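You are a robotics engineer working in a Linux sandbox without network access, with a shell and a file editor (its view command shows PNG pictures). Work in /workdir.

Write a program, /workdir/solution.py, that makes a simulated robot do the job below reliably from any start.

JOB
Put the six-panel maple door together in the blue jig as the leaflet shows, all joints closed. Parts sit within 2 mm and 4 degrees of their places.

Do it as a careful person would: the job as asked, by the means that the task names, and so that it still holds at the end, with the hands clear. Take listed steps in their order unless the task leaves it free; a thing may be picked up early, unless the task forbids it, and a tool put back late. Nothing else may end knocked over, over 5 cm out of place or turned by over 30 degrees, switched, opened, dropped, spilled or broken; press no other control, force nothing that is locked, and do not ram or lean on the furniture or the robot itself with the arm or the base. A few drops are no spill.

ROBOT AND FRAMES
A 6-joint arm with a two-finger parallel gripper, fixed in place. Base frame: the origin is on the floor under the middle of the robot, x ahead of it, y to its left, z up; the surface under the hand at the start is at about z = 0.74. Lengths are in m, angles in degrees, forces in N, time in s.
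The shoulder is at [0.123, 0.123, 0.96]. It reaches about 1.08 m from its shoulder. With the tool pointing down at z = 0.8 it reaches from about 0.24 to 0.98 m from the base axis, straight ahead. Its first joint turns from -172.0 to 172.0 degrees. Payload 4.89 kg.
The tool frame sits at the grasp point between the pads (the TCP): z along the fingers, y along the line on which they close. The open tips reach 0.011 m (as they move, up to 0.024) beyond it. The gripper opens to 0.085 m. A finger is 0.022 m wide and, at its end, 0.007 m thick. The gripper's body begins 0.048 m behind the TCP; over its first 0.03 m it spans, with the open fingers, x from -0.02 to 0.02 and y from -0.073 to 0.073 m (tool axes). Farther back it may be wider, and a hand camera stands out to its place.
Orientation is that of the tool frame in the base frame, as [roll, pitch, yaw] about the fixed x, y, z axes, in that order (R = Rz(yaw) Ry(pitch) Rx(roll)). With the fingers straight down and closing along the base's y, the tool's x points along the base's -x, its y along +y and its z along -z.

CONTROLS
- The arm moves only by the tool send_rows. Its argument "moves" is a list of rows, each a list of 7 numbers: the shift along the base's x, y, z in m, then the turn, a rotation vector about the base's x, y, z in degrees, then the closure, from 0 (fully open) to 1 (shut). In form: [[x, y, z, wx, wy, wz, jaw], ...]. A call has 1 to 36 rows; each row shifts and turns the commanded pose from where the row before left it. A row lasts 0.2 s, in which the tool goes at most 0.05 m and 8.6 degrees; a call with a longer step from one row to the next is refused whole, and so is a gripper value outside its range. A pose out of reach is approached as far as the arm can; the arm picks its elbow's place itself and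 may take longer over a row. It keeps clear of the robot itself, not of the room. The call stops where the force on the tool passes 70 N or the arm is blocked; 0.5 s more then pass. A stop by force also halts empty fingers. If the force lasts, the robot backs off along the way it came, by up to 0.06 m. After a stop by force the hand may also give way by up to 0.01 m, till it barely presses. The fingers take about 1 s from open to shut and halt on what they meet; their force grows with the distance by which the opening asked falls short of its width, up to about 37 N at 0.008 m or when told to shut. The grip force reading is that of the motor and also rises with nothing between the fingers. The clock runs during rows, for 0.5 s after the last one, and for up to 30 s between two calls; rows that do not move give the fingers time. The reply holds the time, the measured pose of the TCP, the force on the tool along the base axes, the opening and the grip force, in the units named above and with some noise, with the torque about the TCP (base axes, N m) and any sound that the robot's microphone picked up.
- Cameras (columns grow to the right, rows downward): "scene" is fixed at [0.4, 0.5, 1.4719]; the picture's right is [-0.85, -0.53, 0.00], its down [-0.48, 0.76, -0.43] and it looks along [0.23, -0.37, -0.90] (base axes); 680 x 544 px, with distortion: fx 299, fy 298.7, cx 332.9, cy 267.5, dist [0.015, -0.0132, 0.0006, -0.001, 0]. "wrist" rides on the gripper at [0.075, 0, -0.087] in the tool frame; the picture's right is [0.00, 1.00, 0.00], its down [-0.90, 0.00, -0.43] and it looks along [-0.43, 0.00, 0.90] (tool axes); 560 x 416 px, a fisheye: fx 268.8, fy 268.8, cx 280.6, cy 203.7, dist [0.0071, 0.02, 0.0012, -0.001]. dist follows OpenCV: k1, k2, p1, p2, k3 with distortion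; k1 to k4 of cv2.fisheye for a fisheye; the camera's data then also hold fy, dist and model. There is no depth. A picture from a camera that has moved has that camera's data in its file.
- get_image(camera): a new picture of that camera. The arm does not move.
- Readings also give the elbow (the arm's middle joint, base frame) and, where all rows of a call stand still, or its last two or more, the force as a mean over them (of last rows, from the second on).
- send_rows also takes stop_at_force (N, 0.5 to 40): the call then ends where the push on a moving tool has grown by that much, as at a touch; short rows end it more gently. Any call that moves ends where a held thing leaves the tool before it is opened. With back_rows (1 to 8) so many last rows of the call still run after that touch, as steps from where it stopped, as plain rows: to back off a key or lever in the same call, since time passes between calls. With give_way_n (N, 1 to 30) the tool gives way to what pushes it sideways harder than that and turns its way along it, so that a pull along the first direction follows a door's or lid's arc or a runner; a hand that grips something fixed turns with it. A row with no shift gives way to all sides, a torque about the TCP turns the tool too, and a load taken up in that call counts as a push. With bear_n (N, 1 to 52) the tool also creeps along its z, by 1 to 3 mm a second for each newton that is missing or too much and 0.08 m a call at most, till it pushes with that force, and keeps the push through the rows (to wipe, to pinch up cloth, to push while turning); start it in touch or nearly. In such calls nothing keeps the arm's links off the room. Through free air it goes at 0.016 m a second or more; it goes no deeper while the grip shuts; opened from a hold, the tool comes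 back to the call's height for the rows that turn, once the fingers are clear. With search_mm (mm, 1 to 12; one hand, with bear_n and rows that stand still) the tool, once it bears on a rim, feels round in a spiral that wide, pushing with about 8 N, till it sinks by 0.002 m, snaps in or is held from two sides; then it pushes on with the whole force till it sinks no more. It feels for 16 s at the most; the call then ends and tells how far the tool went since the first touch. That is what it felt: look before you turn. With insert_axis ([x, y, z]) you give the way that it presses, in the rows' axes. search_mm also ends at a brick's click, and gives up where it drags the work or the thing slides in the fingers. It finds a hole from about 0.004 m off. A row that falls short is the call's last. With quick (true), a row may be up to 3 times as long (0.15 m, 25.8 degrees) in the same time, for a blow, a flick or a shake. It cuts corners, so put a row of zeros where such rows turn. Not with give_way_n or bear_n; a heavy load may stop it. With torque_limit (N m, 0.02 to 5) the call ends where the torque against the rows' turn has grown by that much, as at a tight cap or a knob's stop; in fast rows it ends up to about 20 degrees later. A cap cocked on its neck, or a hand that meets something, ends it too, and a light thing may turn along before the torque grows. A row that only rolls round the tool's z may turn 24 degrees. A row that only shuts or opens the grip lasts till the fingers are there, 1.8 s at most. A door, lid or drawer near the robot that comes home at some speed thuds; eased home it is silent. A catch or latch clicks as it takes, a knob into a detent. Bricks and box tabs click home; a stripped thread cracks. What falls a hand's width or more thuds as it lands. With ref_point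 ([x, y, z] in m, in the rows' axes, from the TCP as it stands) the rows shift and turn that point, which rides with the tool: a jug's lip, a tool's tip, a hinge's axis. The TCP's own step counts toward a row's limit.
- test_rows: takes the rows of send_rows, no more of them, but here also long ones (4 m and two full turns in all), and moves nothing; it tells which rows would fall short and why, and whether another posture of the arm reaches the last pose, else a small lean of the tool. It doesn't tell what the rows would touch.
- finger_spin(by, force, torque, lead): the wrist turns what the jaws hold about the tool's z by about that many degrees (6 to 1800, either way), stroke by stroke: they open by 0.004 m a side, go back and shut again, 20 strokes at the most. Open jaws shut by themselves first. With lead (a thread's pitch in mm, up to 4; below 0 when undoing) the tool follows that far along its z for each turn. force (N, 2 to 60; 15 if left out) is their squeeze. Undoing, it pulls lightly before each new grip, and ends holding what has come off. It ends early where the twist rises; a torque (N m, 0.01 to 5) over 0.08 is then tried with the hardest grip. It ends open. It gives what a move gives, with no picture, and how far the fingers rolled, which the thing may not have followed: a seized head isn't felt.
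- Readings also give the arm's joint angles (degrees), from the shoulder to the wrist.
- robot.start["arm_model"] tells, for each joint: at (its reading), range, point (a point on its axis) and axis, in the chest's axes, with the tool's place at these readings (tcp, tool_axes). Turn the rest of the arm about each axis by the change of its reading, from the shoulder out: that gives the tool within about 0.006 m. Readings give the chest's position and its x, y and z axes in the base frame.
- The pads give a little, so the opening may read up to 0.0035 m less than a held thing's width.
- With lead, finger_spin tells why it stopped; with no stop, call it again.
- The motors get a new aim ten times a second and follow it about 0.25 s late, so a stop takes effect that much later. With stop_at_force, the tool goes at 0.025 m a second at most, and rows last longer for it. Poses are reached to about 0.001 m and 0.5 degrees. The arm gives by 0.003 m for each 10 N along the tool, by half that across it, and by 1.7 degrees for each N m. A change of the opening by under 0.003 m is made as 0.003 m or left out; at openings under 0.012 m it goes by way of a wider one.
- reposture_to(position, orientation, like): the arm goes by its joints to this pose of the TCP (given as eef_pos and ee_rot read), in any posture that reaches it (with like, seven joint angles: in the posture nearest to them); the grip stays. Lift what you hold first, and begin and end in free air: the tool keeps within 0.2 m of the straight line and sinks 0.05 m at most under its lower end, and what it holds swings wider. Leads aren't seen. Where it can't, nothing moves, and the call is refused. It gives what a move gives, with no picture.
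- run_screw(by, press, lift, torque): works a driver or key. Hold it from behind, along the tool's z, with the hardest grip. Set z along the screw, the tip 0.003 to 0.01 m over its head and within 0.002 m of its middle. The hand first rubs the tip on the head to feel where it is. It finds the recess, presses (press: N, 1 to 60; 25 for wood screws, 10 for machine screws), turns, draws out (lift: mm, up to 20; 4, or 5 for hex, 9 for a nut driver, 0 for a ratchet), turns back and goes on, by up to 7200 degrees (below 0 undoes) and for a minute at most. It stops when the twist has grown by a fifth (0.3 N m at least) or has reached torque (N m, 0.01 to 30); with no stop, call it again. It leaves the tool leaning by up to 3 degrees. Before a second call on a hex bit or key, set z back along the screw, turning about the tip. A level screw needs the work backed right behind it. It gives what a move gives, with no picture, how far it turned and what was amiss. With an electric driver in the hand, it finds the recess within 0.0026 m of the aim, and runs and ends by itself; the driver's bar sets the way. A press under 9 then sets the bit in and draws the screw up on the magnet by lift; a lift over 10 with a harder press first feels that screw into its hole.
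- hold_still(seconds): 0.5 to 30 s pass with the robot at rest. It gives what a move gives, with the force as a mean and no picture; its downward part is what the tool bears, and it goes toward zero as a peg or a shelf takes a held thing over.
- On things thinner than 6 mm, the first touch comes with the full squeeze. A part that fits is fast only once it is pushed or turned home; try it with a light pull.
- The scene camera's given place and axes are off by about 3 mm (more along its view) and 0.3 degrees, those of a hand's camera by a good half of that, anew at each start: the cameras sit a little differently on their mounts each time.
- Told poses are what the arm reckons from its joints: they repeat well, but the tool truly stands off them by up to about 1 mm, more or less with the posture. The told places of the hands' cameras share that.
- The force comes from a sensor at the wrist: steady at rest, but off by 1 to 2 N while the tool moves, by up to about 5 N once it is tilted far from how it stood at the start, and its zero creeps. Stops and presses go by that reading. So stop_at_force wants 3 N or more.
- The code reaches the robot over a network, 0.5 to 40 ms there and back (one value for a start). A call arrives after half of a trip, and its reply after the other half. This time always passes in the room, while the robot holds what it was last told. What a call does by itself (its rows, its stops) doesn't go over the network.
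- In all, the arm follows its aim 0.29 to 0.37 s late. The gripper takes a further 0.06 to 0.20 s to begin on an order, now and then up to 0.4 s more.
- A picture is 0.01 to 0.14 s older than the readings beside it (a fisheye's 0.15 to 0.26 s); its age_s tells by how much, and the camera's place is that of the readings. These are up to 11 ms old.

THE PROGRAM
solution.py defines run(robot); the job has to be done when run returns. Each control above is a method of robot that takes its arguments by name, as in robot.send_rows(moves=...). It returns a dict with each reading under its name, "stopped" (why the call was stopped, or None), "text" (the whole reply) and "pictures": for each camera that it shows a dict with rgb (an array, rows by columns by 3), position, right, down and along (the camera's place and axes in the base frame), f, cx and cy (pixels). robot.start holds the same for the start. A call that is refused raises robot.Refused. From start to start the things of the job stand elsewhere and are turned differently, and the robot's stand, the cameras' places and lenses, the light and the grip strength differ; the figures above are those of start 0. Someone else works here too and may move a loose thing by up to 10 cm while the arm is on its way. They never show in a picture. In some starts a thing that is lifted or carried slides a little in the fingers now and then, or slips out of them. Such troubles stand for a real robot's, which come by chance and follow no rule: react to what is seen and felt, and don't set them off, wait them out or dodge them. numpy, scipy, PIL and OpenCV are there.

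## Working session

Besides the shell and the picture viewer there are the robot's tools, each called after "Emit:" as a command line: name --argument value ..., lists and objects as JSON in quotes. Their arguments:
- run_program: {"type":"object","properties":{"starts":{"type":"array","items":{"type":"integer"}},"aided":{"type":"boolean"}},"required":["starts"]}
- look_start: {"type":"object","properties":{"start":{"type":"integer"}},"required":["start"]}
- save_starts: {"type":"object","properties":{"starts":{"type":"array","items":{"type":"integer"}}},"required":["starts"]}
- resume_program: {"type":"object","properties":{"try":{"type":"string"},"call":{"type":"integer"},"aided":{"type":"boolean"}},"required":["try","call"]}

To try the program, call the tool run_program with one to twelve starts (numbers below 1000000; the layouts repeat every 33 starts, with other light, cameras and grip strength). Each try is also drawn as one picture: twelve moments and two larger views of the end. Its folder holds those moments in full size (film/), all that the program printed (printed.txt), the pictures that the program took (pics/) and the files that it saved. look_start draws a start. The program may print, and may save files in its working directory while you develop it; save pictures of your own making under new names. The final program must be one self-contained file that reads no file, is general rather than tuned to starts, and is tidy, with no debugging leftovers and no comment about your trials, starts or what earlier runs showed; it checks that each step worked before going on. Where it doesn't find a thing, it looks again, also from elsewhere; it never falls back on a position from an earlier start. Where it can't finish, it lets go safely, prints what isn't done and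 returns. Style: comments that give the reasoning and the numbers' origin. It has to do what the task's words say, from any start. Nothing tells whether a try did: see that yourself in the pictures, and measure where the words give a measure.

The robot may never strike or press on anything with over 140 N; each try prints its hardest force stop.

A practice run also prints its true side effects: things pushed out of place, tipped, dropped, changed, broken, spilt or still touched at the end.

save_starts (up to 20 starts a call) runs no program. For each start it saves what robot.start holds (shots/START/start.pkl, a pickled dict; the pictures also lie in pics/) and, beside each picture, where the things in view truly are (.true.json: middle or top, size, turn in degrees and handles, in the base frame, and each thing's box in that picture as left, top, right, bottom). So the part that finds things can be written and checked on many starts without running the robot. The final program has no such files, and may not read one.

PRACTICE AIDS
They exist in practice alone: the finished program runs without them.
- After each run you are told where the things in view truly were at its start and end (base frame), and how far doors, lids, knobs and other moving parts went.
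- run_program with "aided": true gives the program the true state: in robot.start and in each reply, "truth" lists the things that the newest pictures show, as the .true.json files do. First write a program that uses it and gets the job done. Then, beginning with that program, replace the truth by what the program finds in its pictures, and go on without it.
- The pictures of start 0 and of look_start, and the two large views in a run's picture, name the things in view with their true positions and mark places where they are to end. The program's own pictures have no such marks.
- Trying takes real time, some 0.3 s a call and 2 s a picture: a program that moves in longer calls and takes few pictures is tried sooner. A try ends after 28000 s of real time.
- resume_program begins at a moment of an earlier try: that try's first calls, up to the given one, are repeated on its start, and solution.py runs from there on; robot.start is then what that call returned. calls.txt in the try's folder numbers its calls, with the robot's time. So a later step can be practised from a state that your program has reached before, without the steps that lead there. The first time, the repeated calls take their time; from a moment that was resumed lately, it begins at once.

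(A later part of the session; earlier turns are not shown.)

View /workdir/view/a.png

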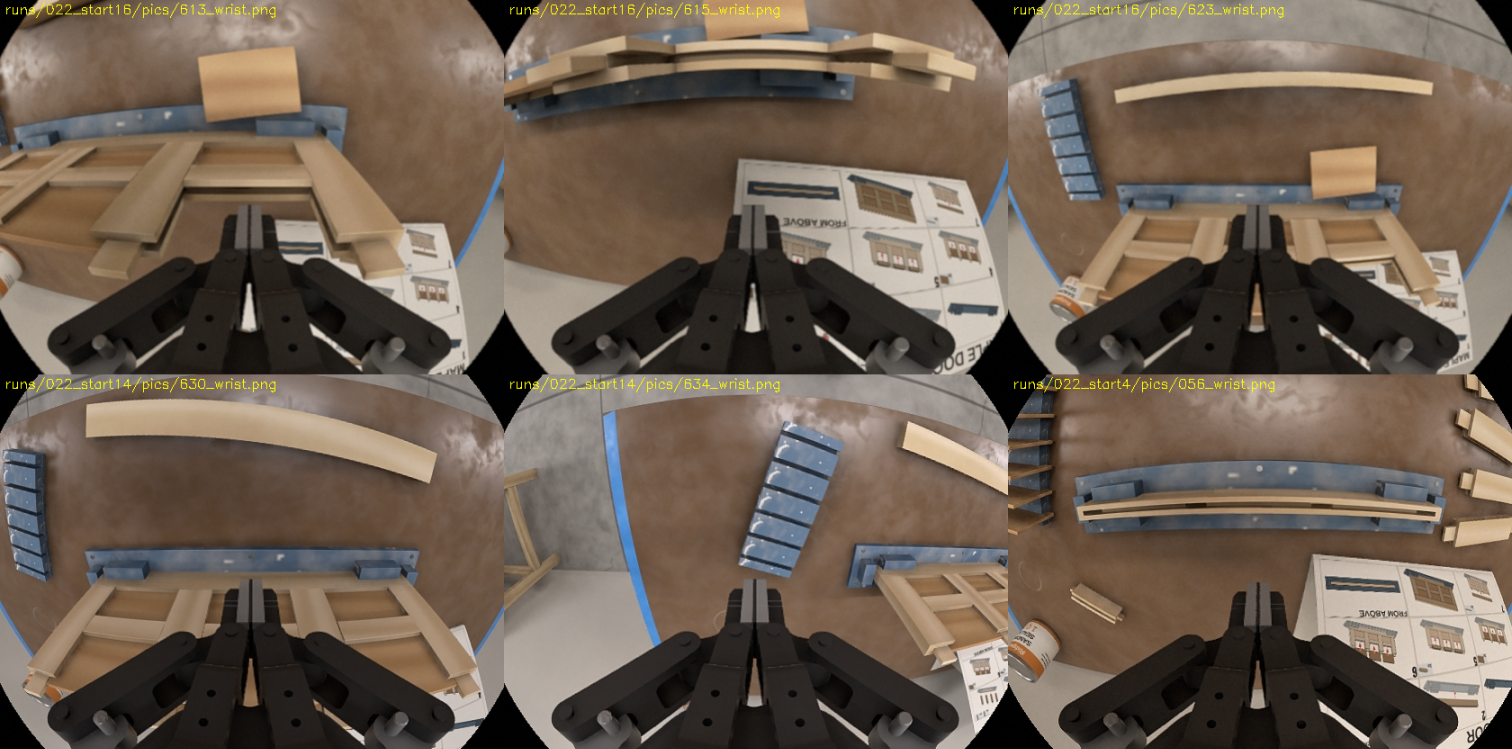

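```bash
cd /workdir; ls; wc -l src/*.py dev/*.py; cat src/a_geom.py src/b_shape.py src/c_view.py
```

```text
ba.py
build.py
dev
lib.py
log.sh
meas.py
mont.py
pics
res.sh
runs
shots
solution.py
src
start0
stats.py
sub.py
t_arm.py
t_cal.py
t_det.py
t_det2.py
t_face.py
t_find.py
t_flat.py
t_jig.py
t_mask.py
t_mun.py
t_plan.py
t_plan2.py
t_plan3.py
t_prof.py
t_reach.py
t_view.py
tools.py
view
  107 src/a_geom.py
  124 src/b_shape.py
   59 src/c_view.py
  167 src/d_fit.py
  128 src/e_arm.py
  147 src/f_cell.py
  261 src/g_find.py
  179 src/h_plan.py
  305 src/i_job.py
   42 dev/common.py
   31 dev/e1.py
   29 dev/e2.py
   16 dev/e3.py
    5 dev/e4.py
   16 dev/e5.py
   10 dev/e6.py
    2 dev/r.py
   92 dev/trace.py
 1720 total
import itertools

import cv2
import numpy as np
from scipy.spatial.transform import Rotation

MM = 0.001
DEG = np.pi / 180
X, Y, Z = np.eye(3)


# ---------------------------------------------------------------- poses (4 x 4 matrices)

def pose(rot=None, at=(0, 0, 0)):
    T = np.eye(4)
    if rot is not None:
        T[:3, :3] = rot
    T[:3, 3] = at
    return T


def shift(x=0.0, y=0.0, z=0.0):
    return pose(None, (x, y, z))


def lifted(T, height):
    return shift(0, 0, height) @ T


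def turn(axis, degrees):
    return pose(Rotation.from_rotvec(np.asarray(axis) * degrees * DEG).as_matrix())


def motion(v):
    """The pose for six numbers: a shift (m) and a rotation vector (rad)."""
    return pose(Rotation.from_rotvec(v[3:]).as_matrix(), v[:3])


def numbers(T):
    """The inverse of motion()."""
    return np.r_[T[:3, 3], Rotation.from_matrix(T[:3, :3]).as_rotvec()]


def inv(T):
    return pose(T[:3, :3].T, -T[:3, :3].T @ T[:3, 3])


def apply(T, points):
    return np.asarray(points) @ T[:3, :3].T + T[:3, 3]


def unit(v):
    return v / np.maximum(np.linalg.norm(v, axis=-1, keepdims=True), 1e-12)


def heading(v):
    return np.arctan2(v[1], v[0]) / DEG


def spread(x, y, z, rx, ry, rz):
    """Six standard deviations, given in mm and degrees."""
    return np.array([x * MM, y * MM, z * MM, rx * DEG, ry * DEG, rz * DEG])


def span(half, step):
    n = int(round(half / step))
    return np.arange(-n, n + 1) * step


def between(A, B, share):
    """The pose a share of the way from A to B: a straight shift and an even turn."""
    step = Rotation.from_matrix(B[:3, :3] @ A[:3, :3].T).as_rotvec()
    return pose(Rotation.from_rotvec(step * share).as_matrix() @ A[:3, :3],
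                A[:3, 3] + share * (B[:3, 3] - A[:3, 3]))


def apart(A, B):
    """The distance (m) and the angle (degrees) between two poses."""
    v = numbers(inv(A) @ B)
    return np.linalg.norm(v[:3]), np.linalg.norm(v[3:]) / DEG


def pointing_down(yaw, tilt=0.0):
    """The hand with its camera toward `yaw`; `tilt` swings the fingers toward the camera's side."""
    return turn(Z, yaw) @ turn(Y, -tilt) @ turn(X, 180)


def blocks(boxes, T):
    """Boxes ((low, high) on each axis) standing at T, as rows of centre, half sizes and axes."""
    boxes = np.asarray(boxes, float).reshape(-1, 3, 2)
    return np.c_[apply(T, boxes.mean(2)), np.ptp(boxes, axis=2) / 2, np.tile(T[:3, :3].T.ravel(), (len(boxes), 1))]


def clearance(a, b, enough=0.05):
    """The least gap between two sets of blocks, by their separating axes; below zero if they cut."""
    reach = np.linalg.norm(a[:, 3:6], axis=1)[:, None] + enough
    local = np.einsum("bij,abj->abi", b[:, 6:].reshape(-1, 3, 3), a[:, None, :3] - b[:, :3])
    i, j = np.nonzero(np.linalg.norm(np.maximum(np.abs(local) - b[:, 3:6], 0), axis=2) < reach)
    if not len(i):
        return enough
    a, b = a[i], b[j]
    A, B = a[:, 6:].reshape(-1, 3, 3), b[:, 6:].reshape(-1, 3, 3)
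    axes = np.concatenate([A, B, unit(np.cross(A[:, :, None], B[:, None]).reshape(-1, 9, 3) + 1e-9)], 1)
    gap = (np.abs(axes @ (a[:, :3] - b[:, :3])[..., None])
           - np.abs(axes @ A.transpose(0, 2, 1)) @ a[:, 3:6, None]
           - np.abs(axes @ B.transpose(0, 2, 1)) @ b[:, 3:6, None])
    return min(enough, gap.max(1).min())


# ---------------------------------------------------------------- shapes

class Shape:
    """A solid made of boxes (x0, x1, y0, y1, z0, z1, in mm) with points along its outer edges.

    Each point has the direction of its edge and the normals of the two faces that meet there.
    """

    def __init__(self, name, boxes, colour, hull=None, step=4.0):
        self.name, self.kind, self.colour = name, name.split()[-1], colour
        boxes = np.sort(np.array(boxes, float).reshape(-1, 3, 2), axis=2)
        self.boxes = boxes * MM
        self.half = np.abs(self.boxes).max(axis=(0, 2))
        # Fewer boxes round it, to keep clear of.
        self.hull = np.sort(np.reshape(hull, (-1, 3, 2)), axis=2) * MM if hull else np.c_[-self.half, self.half][None]
        cuts = [np.unique(boxes[:, a]) for a in range(3)]
        full = np.zeros([len(c) + 1 for c in cuts], bool)       # cells, with an empty border
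        for box in boxes:
            full[tuple(slice(*(np.searchsorted(cuts[a], box[a]) + 1)) for a in range(3))] = True
        self.edges = []
        for a in range(3):
            b, c = (a + 1) % 3, (a + 2) % 3
            cells = full.transpose(a, b, c)
            for j, k in itertools.product(range(len(cuts[b])), range(len(cuts[c]))):
                four = cells[:, j:j + 2, k:k + 2].reshape(-1, 4)
                corner = np.where(four.sum(1) == 1, four.argmax(1), -1)
                for which, run in itertools.groupby(range(len(corner)), corner.__getitem__):
                    if which >= 0:
                        run = list(run)
                        ends = np.zeros((2, 3))
                        ends[:, a] = cuts[a][run[0] - 1], cuts[a][run[-1]]
                        ends[:, b], ends[:, c] = cuts[b][j], cuts[c][k]
                        self.edges.append((ends, np.eye(3)[b] * (1 - 2 * (which // 2)),
                                           np.eye(3)[c] * (1 - 2 * (which % 2))))
        rows = []
        for index, (ends, n1, n2) in enumerate(self.edges):
            length = np.linalg.norm(ends[1] - ends[0])
            if length < 1:
                continue
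            # Short edges get more than their share: they alone fix a long part lengthwise.
            count = int(max(2, min(length / 2.0, 6), length / step))
            margin = min(1.5, length / 3) / length
            for t in np.linspace(margin, 1 - margin, count):
                rows.append(np.r_[(ends[0] + t * (ends[1] - ends[0])) * MM,
                                  (ends[1] - ends[0]) / length, n1, n2, index])
        rows = np.array(rows)
        self.points, self.along, self.n1, self.n2 = (rows[:, i:i + 3] for i in (0, 3, 6, 9))
        self.edge = rows[:, 12].astype(int)

    def hides(self, T, eye, points):
        """Which of the points (base frame) this solid, standing at T, hides from the eye."""
        back = inv(T)
        start = apply(back, eye)
        ray = apply(back, points) - start
        ray = np.where(np.abs(ray) < 1e-9, 1e-9, ray)
        t = (self.boxes[None] - start[None, None, :, None]) / ray[:, None, :, None]
        enter, leave = t.min(3).max(2), t.max(3).min(2)
        limit = 1 - 0.3 * MM / np.linalg.norm(ray, axis=1, keepdims=True)
        return ((enter < leave) & (enter < limit) & (leave > 0)).any(1)


def both(*boxes, axis):
    """The boxes and their mirror images along an axis."""
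    sign = np.ones(6)
    sign[2 * axis:2 * axis + 2] = -1
    return [np.array(b) * s for b in boxes for s in (np.ones(6), sign)]


# Weights on red, green and blue that make a material stand out from the brown bench and its
# grey highlights.
WOOD = np.array([0.6, 0.7, -0.85], np.float32)
BLUE = np.array([-0.55, 0.25, 0.85], np.float32)

# The parts' sizes, fitted to close pictures from many sides. Every part has its thickness along y.
# Grooves are 6.4 wide and 10 deep, tenons and panels 5.8 thick, so a joint has 0.3 mm of play a side.
STILE = Shape("stile", both((-240, 240, 3.2, 9.5, -22.5, 22.5), axis=1)
              + both((230.3, 240, -3.2, 3.2, -22.5, 22.5), (85.3, 204.7, -3.2, 3.2, -22.5, 12.5), axis=0)
              + [(-59.7, 59.7, -3.2, 3.2, -22.5, 12.5), (-240, 240, -3.2, 3.2, -22.5, -2.5)], WOOD)
RAIL_BOXES = (both((-22.5, 22.5, 3.2, 9.5, -80, 80), axis=1)
              + both((-12.4, 12.4, -2.9, 2.9, 80, 104), axis=2) + [(-12.5, 12.5, -3.2, 3.2, -80, 80)])
RAIL_HULL = [(-22.5, 22.5, -9.5, 9.5, -80, 80), (-12.4, 12.4, -2.9, 2.9, -104, 104)]
MIDDLE_RAIL = Shape("middle rail", RAIL_BOXES, WOOD, RAIL_HULL)
END_RAIL = Shape("end rail", RAIL_BOXES + [(-22.5, -12.5, -3.2, 3.2, -80, 80)], WOOD, RAIL_HULL)    # groove at +x
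MUNTIN = Shape("muntin", both((-49.6, 49.6, 3.2, 9.5, -15, 15), axis=1)
               + [(-49.6, 49.6, -3.2, 3.2, -5.7, 5.7), (-59.3, 59.3, -2.9, 2.9, -5.7, 5.7)], WOOD)
PANEL = Shape("panel", [(-59.3, 59.3, -2.85, 2.85, -41.7, 41.7)], WOOD)
# The jig's origin is on the bench under its middle: a plate, two pairs of cheeks and two end stops.
# The figures are those of its bevelled edges as they show in pictures.
JIG_BOXES = ([(-274.7, 274.7, -44.5, 44.5, 0, 11.1)]
             + both(*both((155.3, 224.8, 10.1, 28.7, 11.1, 37.4), axis=1), (240.9, 261.8, -19.7, 19.7, 11.1, 37.4), axis=0))
JIG = Shape("jig", JIG_BOXES, BLUE, JIG_BOXES)


def finger_tip(width):
    """How far the finger tips reach past the TCP: they swing on links 57 mm long."""
    return 0.024 - 0.057 * (1 - np.sqrt(1 - (max(width / 2 - 0.006, 0) / 0.057) ** 2))


def hand_boxes(width):
    """The gripper in the tool frame at an opening, measured in pictures of it."""
    w, tip = max(width, 0.0) / 2 / MM, finger_tip(width) / MM
    boxes = (both((-11, 11, w, w + 7.5, tip - 38, tip), (-8, 8, w, w + 14, tip - 45, tip - 7),
                 (-19.5, 19.5, min(w, 12), w + 30, tip - 60, tip - 38), axis=1)
            + [(-19.5, 19.5, -64 - w / 4, 64 + w / 4, -105, min(tip - 60, -48)),     # knuckles
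               (-38, 38, -38, 38, -200, -105),                                        # body
               (-55, -35, -26, 26, -120, -81),                                        # box on its back
               (35, 70, -6, 6, -130, -98), (64, 99, -13, 13, -119, -86)])             # camera
    return np.reshape(boxes, (-1, 3, 2)) * MM


def hand_outline(width):
    """Sets of points (tool frame) whose hulls cover the gripper in the wrist camera's picture."""
    w, tip = max(width, 0.0) / 2 / MM, finger_tip(width) / MM
    pad = [(11, w, tip), (11, w + 8, tip), (11, w, tip - 38), (8, w + 15, tip - 8), (8, w + 24, tip - 40)]
    inner = [(19.5, w + 2, tip - 43), (19.5, w + 10, tip - 35), (19.5, w + 20, tip - 40), (19.5, 6, -85), (19.5, 24, -85)]
    outer = [(10, w + 10, tip - 45), (10, w + 28, tip - 27), (10, w + 38, tip - 35), (10, 62 + w / 3, -78), (10, 30, -90)]
    palm = [(18, 0, -53), (18, 25, -53), (18, 45, -62), (30, 45, -90), (30, 0, -90)]
    sets = []
    for corners, side in itertools.product((pad, inner, outer, palm), (-1, 1)):
        points = np.vstack([np.array(corners) * [x, side, 1] for x in (-1, 1)]) * MM
        sets.append(np.vstack([(points[:, None] * t + points * (1 - t)).reshape(-1, 3) for t in (0.25, 0.5)]))
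    return sets


# ---------------------------------------------------------------- pictures

class View:
    """One picture with its camera. `told` is the camera's pose as the robot gives it."""

    def __init__(self, picture):
        self.rgb = np.asarray(picture["rgb"], np.float32)
        u, _, vt = np.linalg.svd(np.stack([picture[k] for k in ("right", "down", "along")], 1))
        self.told = pose(u @ vt, picture["position"])
        self.T = self.told
        self.f = np.array([picture["f"], picture.get("fy", picture["f"])])
        self.centre = np.array([picture["cx"], picture["cy"]])
        self.dist = np.asarray(picture["dist"], float)
        self.fisheye = picture["model"] == "fisheye"
        self.smooth = cv2.GaussianBlur(self.rgb, (0, 0), 0.6)
        self.valid = np.ones(self.rgb.shape[:2], np.uint8)
        self.valid[:3] = self.valid[-3:] = self.valid[:, :3] = self.valid[:, -3:] = 0
        if self.fisheye:
            v, u = np.indices(self.valid.shape)
            # The lens's image circle ends about 1.07 focal lengths from the centre.
            self.valid[np.hypot(u - self.centre[0], v - self.centre[1]) > 1.04 * self.f[0]] = 0

    @property
    def eye(self):
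        return self.T[:3, 3]

    def middle(self, height):
        """Where the middle of the picture's unhidden part meets a height."""
        ray = (self.T @ turn(X, 12))[:3, 2]
        return (self.eye + ray * (height - self.eye[2]) / min(ray[2], -0.5))[:2]

    def project(self, points):
        c = (points - self.eye) @ self.T[:3, :3]
        k = self.dist
        if self.fisheye:
            r = np.maximum(np.hypot(c[..., 0], c[..., 1]), 1e-9)
            t = np.minimum(np.arctan2(r, c[..., 2]), 1.5)
            t2 = t * t
            bent = t * (1 + t2 * (k[0] + t2 * (k[1] + t2 * (k[2] + t2 * k[3]))))
            return c[..., :2] * (bent / r)[..., None] * self.f + self.centre
        x, y = (np.clip(c[..., i] / np.maximum(c[..., 2], 1e-3), -1.7, 1.7) for i in (0, 1))
        r2 = x * x + y * y
        q = 1 + r2 * (k[0] + r2 * (k[1] + r2 * k[4]))
        return np.stack([x * q + 2 * k[2] * x * y + k[3] * (r2 + 2 * x * x),
                         y * q + 2 * k[3] * x * y + k[2] * (r2 + 2 * y * y)], -1) * self.f + self.centre

    def shows(self, uv):
        return sample(self.valid, uv, cv2.INTER_NEAREST) > 0


def sample(image, uv, mode=cv2.INTER_LINEAR):
    """The image's values at pixel places of any array shape; zero outside."""
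    flat = np.asarray(uv, np.float32).reshape(-1, 2)
    padded = np.zeros((len(flat) // 1000 * 1000 + 1000, 2), np.float32)   # remap limits a side's length
    padded[:len(flat)] = flat
    out = cv2.remap(image, padded.reshape(-1, 1000, 2), None, mode)
    return out.reshape((-1,) + image.shape[2:])[:len(flat)].reshape(uv.shape[:-1] + image.shape[2:])
```

```bash
cd /workdir; cat src/d_fit.py src/e_arm.py
```

```text
# ---------------------------------------------------------------- fitting shapes to pictures

class Outline:
    """The edge points of a shape that a view should show, and where."""

    def __init__(self, view, shape, T, others=(), sides=False, within=9.0):
        R = T[:3, :3]
        points = apply(T, shape.points)
        to_eye = unit(view.eye - points)
        n1, n2 = shape.n1 @ R.T, shape.n2 @ R.T
        c1, c2 = (n1 * to_eye).sum(1), (n2 * to_eye).sum(1)
        # The light comes from above: an upward face is brighter than whatever lies past its edge.
        lit1, lit2 = (n1[:, 2] > 0.75) & (c1 > 0.2), (n2[:, 2] > 0.75) & (c2 > 0.2)
        lit = lit1 | lit2
        outward = np.where((lit1 | (~lit & (c1 > c2)))[:, None], n2, n1)
        keep = lit.copy()
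        if sides:       # an upright face shows its edge only against the background
            keep |= (np.maximum(c1, c2) > 0.12) & (np.minimum(c1, c2) < 0.03)
        uv = view.project(points)
        keep &= view.shows(uv) & (np.linalg.norm(view.eye - points, axis=1) < within)
        for solid, where in [(shape, T), *others]:
            if keep.any():
                keep[keep] = ~solid.hides(where, view.eye, points[keep])
        self.view, self.colour = view, shape.colour
        self.points, self.uv, self.lit = shape.points[keep], uv[keep], lit[keep] & (not sides)
        self.direction = np.abs(shape.along[keep]).argmax(1)
        self.share = np.bincount(shape.edge[keep])[shape.edge[keep]] ** -0.7      # short edges count, too
        self.tangent = unit(view.project(points[keep] + 1e-4 * shape.along[keep] @ R.T) - self.uv)
        self.normal = self.tangent[:, ::-1] * [-1, 1]
        side = ((view.project(points[keep] + 1e-4 * outward[keep]) - self.uv) * self.normal).sum(1)
        self.normal *= np.where(side < 0, -1, 1)[:, None]

    def contrast(self, step):
        """How much like this outline's edges a colour step from inside to outside is."""
        lit = self.lit.reshape((-1,) + (1,) * (step.ndim - 2))
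        # Against white paper only the hue tells.
        signed = np.maximum(step @ (self.colour + 0.12), (step[..., 0] - step[..., 2]) * self.colour[0])
        return np.where(lit, signed, 0.8 * np.linalg.norm(step, axis=-1))

    def measure(self, reach):
        """Looks for each edge up to `reach` pixels to either side. Sets `found` and `offset`."""
        s = span(reach + 1, 0.25)
        grid = (self.uv[:, None, None] + s[:, None, None] * self.normal[:, None, None]
                + np.array([-1.0, 0, 1.0])[:, None] * self.tangent[:, None, None])
        profile = sample(self.view.smooth, grid, cv2.INTER_CUBIC).mean(2)
        slope, s = self.contrast(profile[:, :-4] - profile[:, 4:]), s[2:-2]
        peak = (slope[:, 2:-2] >= slope[:, 1:-3]) & (slope[:, 2:-2] > slope[:, 3:-1])
        k = np.argmax(np.where(peak, slope[:, 2:-2], 0) * np.exp(-0.5 * (s[2:-2] / reach) ** 2), 1) + 2
        rows = np.arange(len(k))
        a, b, c = slope[rows, k - 2], slope[rows, k], slope[rows, k + 2]
        self.found = peak[rows, k - 2] & (b > 3.0)
        self.weight = np.clip(b / 12, 0.1, 1) * self.found
        self.offset = s[k] + np.clip(0.25 * (a - c) / np.minimum(a - 2 * b + c, -1e-6), -0.5, 0.5)
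        self.offset -= 0.2 * self.lit       # blur makes a bright face look that much larger

    def misfit(self, T):
        """Pixels from each measured edge to where the shape at T has it."""
        return ((self.view.project(apply(T, self.points)) - self.uv) * self.normal).sum(1) - self.offset


class Fit:
    """A shape's pose, refined on its edges in some views.

    `prior` holds the six standard deviations of the first guess, in the shape's own axes.
    `support` is the share of expected edges that were seen in place, for the worse edge direction;
    `sigma` is what is left of the prior.
    """

    def __init__(self, views, shape, T, prior, others=(), sides=False, reach=3.0, within=9.0, frame=None):
        v, frame = np.zeros(6), T if frame is None else frame
        rest = inv(frame) @ T
        for r in (reach, min(reach, 2.0), 1.25):
            lines = [Outline(view, shape, frame @ motion(v) @ rest, others, sides, within) for view in views]
            lines = [line for line in lines if len(line.uv)]
            if not lines:
                self.T, self.support, self.count, self.score, self.sigma = T, 0.0, 0, 0.0, prior
                return
            for line in lines:
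                line.measure(r)
            weight = np.concatenate([line.weight for line in lines])

            def misfit(v):
                return np.concatenate([line.misfit(frame @ motion(v) @ rest) for line in lines])
            v, covariance = least_squares(misfit, weight, v, prior, r)
        self.T, self.sigma = frame @ motion(v) @ rest, np.sqrt(np.diag(covariance))
        good = (weight > 0) & (np.abs(misfit(v)) < 0.9)
        direction = np.concatenate([line.direction for line in lines])
        shares = [good[direction == a].mean() for a in range(3) if (direction == a).sum() >= 5]
        self.support, self.count = min(shares, default=0.0), int(good.sum())
        self.score = np.average(weight * np.exp(-(misfit(v) / 0.8) ** 2), weights=np.concatenate([line.share for line in lines]))


def least_squares(misfit, weight, v, prior, reach):
    """Gauss-Newton steps that give little weight to edges far off. Returns v and its covariance."""
    r = misfit(v)
    J = np.stack([(misfit(v + 1e-5 * e) - r) / 1e-5 for e in np.eye(len(v))], 1)
    for scale in (0.7, 0.5, 0.35, 0.3, 0.3):
        # Half a pixel for each point: neighbours' errors aren't independent.
        w = weight / (1 + (r / (scale * reach)) ** 2) ** 2 / 0.5 ** 2
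        H = J.T @ (J * w[:, None]) + np.diag(prior ** -2.0)
        step = -np.linalg.solve(H, J.T @ (w * r) + v / prior ** 2)
        v, r = v + step, r + J @ step
    return v, np.linalg.inv(H)


def best_shift(view, shape, T, ranges, others=(), sides=False, frame=None):
    """Tries a grid of motions of the shape ({which of the six: values}); returns the best pose."""
    line = Outline(view, shape, T, others, sides)
    if len(line.uv) < 8:
        return T
    grid = np.zeros((int(np.prod([len(r) for r in ranges.values()])), 6))
    grid[:, list(ranges)] = list(itertools.product(*ranges.values()))
    share = 1 / np.sqrt(np.bincount(line.direction, minlength=3)[line.direction])
    frame, scores = T if frame is None else frame, []
    points = apply(inv(frame) @ T, line.points)
    for part in np.array_split(grid, len(grid) * len(line.uv) // 200000 + 1):
        moved = np.einsum("mij,nj->nmi", Rotation.from_rotvec(part[:, 3:]).as_matrix(), points) + part[:, :3]
        uv = view.project(apply(frame, moved))
        out = 1.5 * line.normal[:, None]
        contrast = line.contrast(sample(view.smooth, uv - out) - sample(view.smooth, uv + out))
        scores.append(share @ (np.tanh(contrast / 30) * view.shows(uv)))
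    return frame @ motion(grid[np.argmax(np.concatenate(scores))]) @ inv(frame) @ T


def find_rectangles(view, height, length, width, colour, near, radius, least):
    """Level rectangles of a material at a height, within `radius` of `near`: (score, pose), best first.

    The picture is laid flat onto that height. A place scores by the least of the colour steps over
    the rectangle's sides, so a piece of something longer or wider doesn't count.
    """
    cell = min(2.0 * MM, width / 4)
    axis = span(np.hypot(radius + length / 2, width / 2) + 0.01, cell)
    gx, gy = np.meshgrid(axis, axis)
    points = np.stack([gx + near[0], gy + near[1], np.full_like(gx, height)], -1)
    uv = view.project(points)
    seen = (view.shows(uv) & (unit(view.eye - points)[..., 2] > 0.45)).astype(np.float32)
    flat = np.dstack([sample(view.smooth @ colour, uv) * seen, seen])
    # In the turned picture half the length is a whole number of cells, and so is half the width.
    a, b = 2 * int(np.clip(round(length / 0.01), 8, 32)), int(round(width / 2 / cell))
    step = np.array([length / 2 / a, width / 2 / b])
    inner = (radius / step).astype(int)
    middle = inner + [a + 2, b + 2]
    hits = []
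    for angle in np.linspace(0, 180, int(length / cell * 0.6) + 1, endpoint=False):
        M = turn(Z, angle)[:2, :2] * step / cell
        level = cv2.warpAffine(flat, np.c_[M, len(axis) // 2 - M @ middle], tuple(2 * middle + 1),
                               flags=cv2.WARP_INVERSE_MAP | cv2.INTER_LINEAR)
        steps = []
        for box, sides in (((int(a * 0.8) | 1, 1), [(x * a // 2, y * b, 0, 2 * y) for x in (-1, 1) for y in (-1, 1)]),
                           ((1, int(b * 1.4) | 1), [(x * a, 0, 2 * x, 0) for x in (-1, 1)])):
            mean = cv2.blur(level, box)
            mean = np.where(mean[..., 1] > 0.5, mean[..., 0] / np.maximum(mean[..., 1], 0.5), np.float32("nan"))
            for x, y, dx, dy in sides:
                inside, outside = (mean[b + 2 + y + k * dy:, a + 2 + x + k * dx:][:2 * inner[1] + 1, :2 * inner[0] + 1]
                                   for k in (-1, 1))
                steps.append(inside - outside)
        score = np.fmax(np.min(steps, 0) + 0.05 * sum(steps), 0)
        for j, i in zip(*np.nonzero((score > least) & (score == cv2.dilate(score, np.ones((5, 9)))))):
            at = (np.array([i, j]) - inner) * step
            hits.append((float(score[j, i]), shift(near[0], near[1], height) @ turn(Z, angle) @ shift(*at)))
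    found = []
    for score, T in sorted(hits, key=lambda hit: -hit[0]):
        if all(np.linalg.norm(T[:3, 3] - other[:3, 3]) > max(width, 0.015) for _, other in found):
            found.append((score, T))
    return found


# ---------------------------------------------------------------- the arm

OPEN = 0.0853
# The wrist camera in the tool frame, as the robot's description gives it.
CAMERA = pose(np.array([[0, 1, 0], [-0.9028, 0, -0.43], [-0.43, 0, 0.9028]]).T, (0.075, 0, -0.087))


class Trouble(Exception):
    """A step did not work; the text says why."""


class Arm:
    """The robot's moves and readings, with a model of its joints to plan them."""

    def __init__(self, robot):
        self.robot = robot
        start, model = robot.start, robot.start["arm_model"]
        chest = shift(*start["chest position"])
        self.joints = [i for i, axis in enumerate(model["axis"]) if any(axis)]
        self.axes = unit(np.array(model["axis"])[self.joints])
        self.points = apply(chest, np.array(model["point"])[self.joints])
        self.home = np.array(model["at"])[self.joints] * DEG
        self.limits = np.array(model["range"])[self.joints] * DEG
        self.home_tool = chest @ pose(Rotation.from_matrix(np.array(model["tool_axes"]).T).as_matrix(), model["tcp"])
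        self.cross = np.cross(np.eye(3), self.axes[:, None])
        self.jaw = 0.0
        self.read(start)
        self.aim = self.T           # the pose that the rows so far add up to

    def read(self, reply):
        self.T = pose(Rotation.from_euler("xyz", reply["ee_rot"], degrees=True).as_matrix(), reply["eef_pos"])
        self.q = np.array(reply["joint angles"])[self.joints] * DEG
        self.force = np.array(reply.get("mean force") or reply["ft_force"])
        self.torque = np.array(reply["torque"])
        self.width, self.stopped, self.reply = reply["gripper_width"], reply["stopped"], reply

    def chain(self, q):
        """The tool's pose, and each joint's point and axis, at the joint angles q."""
        angle = (q - self.home)[:, None, None]
        turns = np.eye(3) + np.sin(angle) * self.cross + (1 - np.cos(angle)) * self.cross @ self.cross
        R, t, points, axes = np.eye(3), np.zeros(3), [], []
        for step, point, axis in zip(turns, self.points, self.axes):
            points.append(R @ point + t)
            axes.append(R @ axis)
            R = R @ step
            t = points[-1] - R @ point
        return pose(R, t) @ self.home_tool, np.array(points), np.array(axes)

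    def solve(self, T):
        """Joint angles for a tool pose in the arm's present kind of posture, or None."""
        q = self.home.copy()
        q[0] += (heading(T[:3, 3] - self.points[0]) - heading(self.home_tool[:3, 3] - self.points[0])) * DEG
        x = self.chain(q)[0][:3, :3].T @ T[:3, :3]
        q[5] += np.arctan2(x[1, 0] - x[0, 1], x[0, 0] + x[1, 1])
        for _ in range(25):
            tool, points, axes = self.chain(q)
            error = np.r_[T[:3, 3] - tool[:3, 3], Rotation.from_matrix(T[:3, :3] @ tool[:3, :3].T).as_rotvec()]
            if np.abs(error).max() < 2e-5:
                q[5] = (q[5] + np.pi) % (2 * np.pi) - np.pi
                # Stay off the stops, off the straight elbow and off the wrist's dead point.
                inside = (np.abs(q - self.limits.mean(1)) < np.ptp(self.limits, axis=1) / 2 - 4 * DEG).all()
                return q if inside and q[2] > 14 * DEG and np.sin(q[4]) > 0.25 else None
            J = np.c_[np.cross(axes, tool[:3, 3] - points), axes].T
            step = np.linalg.solve(J.T @ J + 1e-5 * np.eye(6), J.T @ error)
            q += step * min(1, 0.4 / np.abs(step).max())
            q[2] = max(q[2], 5 * DEG)
        return None

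    def links(self, q):
        """Blocks round the forearm and the wrist's three housings, which are 80 mm thick."""
        tool, points, axes = self.chain(q)
        wrist = tool[:3, 3] - 0.242 * tool[:3, 2]       # where the last two axes meet
        rows = []
        for a, b, across, past in ((points[2], points[3], axes[3], 0.045), (points[3], points[4], axes[4], 0.05),
                                   (points[4], wrist, axes[3], 0.055), (wrist, wrist + 0.03 * tool[:3, 2], axes[4], 0.05)):
            along = unit(b - a)
            across = unit(np.cross(along, across))
            rows.append(np.r_[(a + b) / 2, np.linalg.norm(b - a) / 2 + past, 0.044, 0.044,
                              along, across, np.cross(along, across)])
        return np.array(rows)

    def send(self, poses, still=0, **options):
        """One row to each pose, then rows at rest. False if the robot stopped the move."""
        rows = []
        for T in [*poses, *[poses[-1] if poses else self.aim] * still]:
            twist = Rotation.from_matrix(T[:3, :3] @ self.aim[:3, :3].T).as_rotvec(degrees=True)
            rows.append([float(v) for v in (*(T[:3, 3] - self.aim[:3, 3]), *twist, self.jaw)])
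            self.aim = T
        for first in range(0, len(rows), 36):
            self.read(self.robot.send_rows(moves=rows[first:first + 36], **options))
            if self.stopped:
                self.aim = self.T
                return False
        return True

    def steps(self, start, goal, step):
        """Poses along the straight way, at most `step` apart (turns: as if on a lever of 0.15 m)."""
        way, angle = apart(start, goal)
        count = int(max(way / step, angle / min(6.0, step * 400)) + 0.999) or 1
        return [between(start, goal, (i + 1) / count) for i in range(count)]

    def line(self, goal, step=0.03, **options):
        return self.send(self.steps(self.aim, goal, step), **options)

    def settle(self):
        """In free air, takes out what the robot's running sum of the rows has drifted from ours."""
        way, angle = apart(self.T, self.aim)
        # Poses are reached on a grid of about 1 mm and half a degree; less than that is no drift.
        if way > 0.95 * MM or angle > 0.5:
            goal, self.aim = self.aim, self.T
            self.line(goal, still=2)

    def swing(self, stations):
        """Joint angles row by row along straight lines in joint space, easing in and out of each."""
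        rows = []
        for a, b in zip(stations, stations[1:]):
            rough = [self.chain(a + (b - a) * s)[0] for s in np.linspace(0, 1, 5)]
            way, angle = np.max([apart(A, B) for A, B in zip(rough, rough[1:])], 0) * 4
            # The easing's peak speed is 1.5 times the mean; a row may go 50 mm and 8.6 degrees.
            count = int(1.5 * max(way / 0.046, angle / 8.0)) + 1
            rows += [a + (b - a) * s * s * (3 - 2 * s) for s in np.arange(1, count + 1) / count]
        return rows

    def grip(self, opening):
        self.jaw = float(np.clip(1 - opening / OPEN, 0, 1))
        self.send([], still=1)
```

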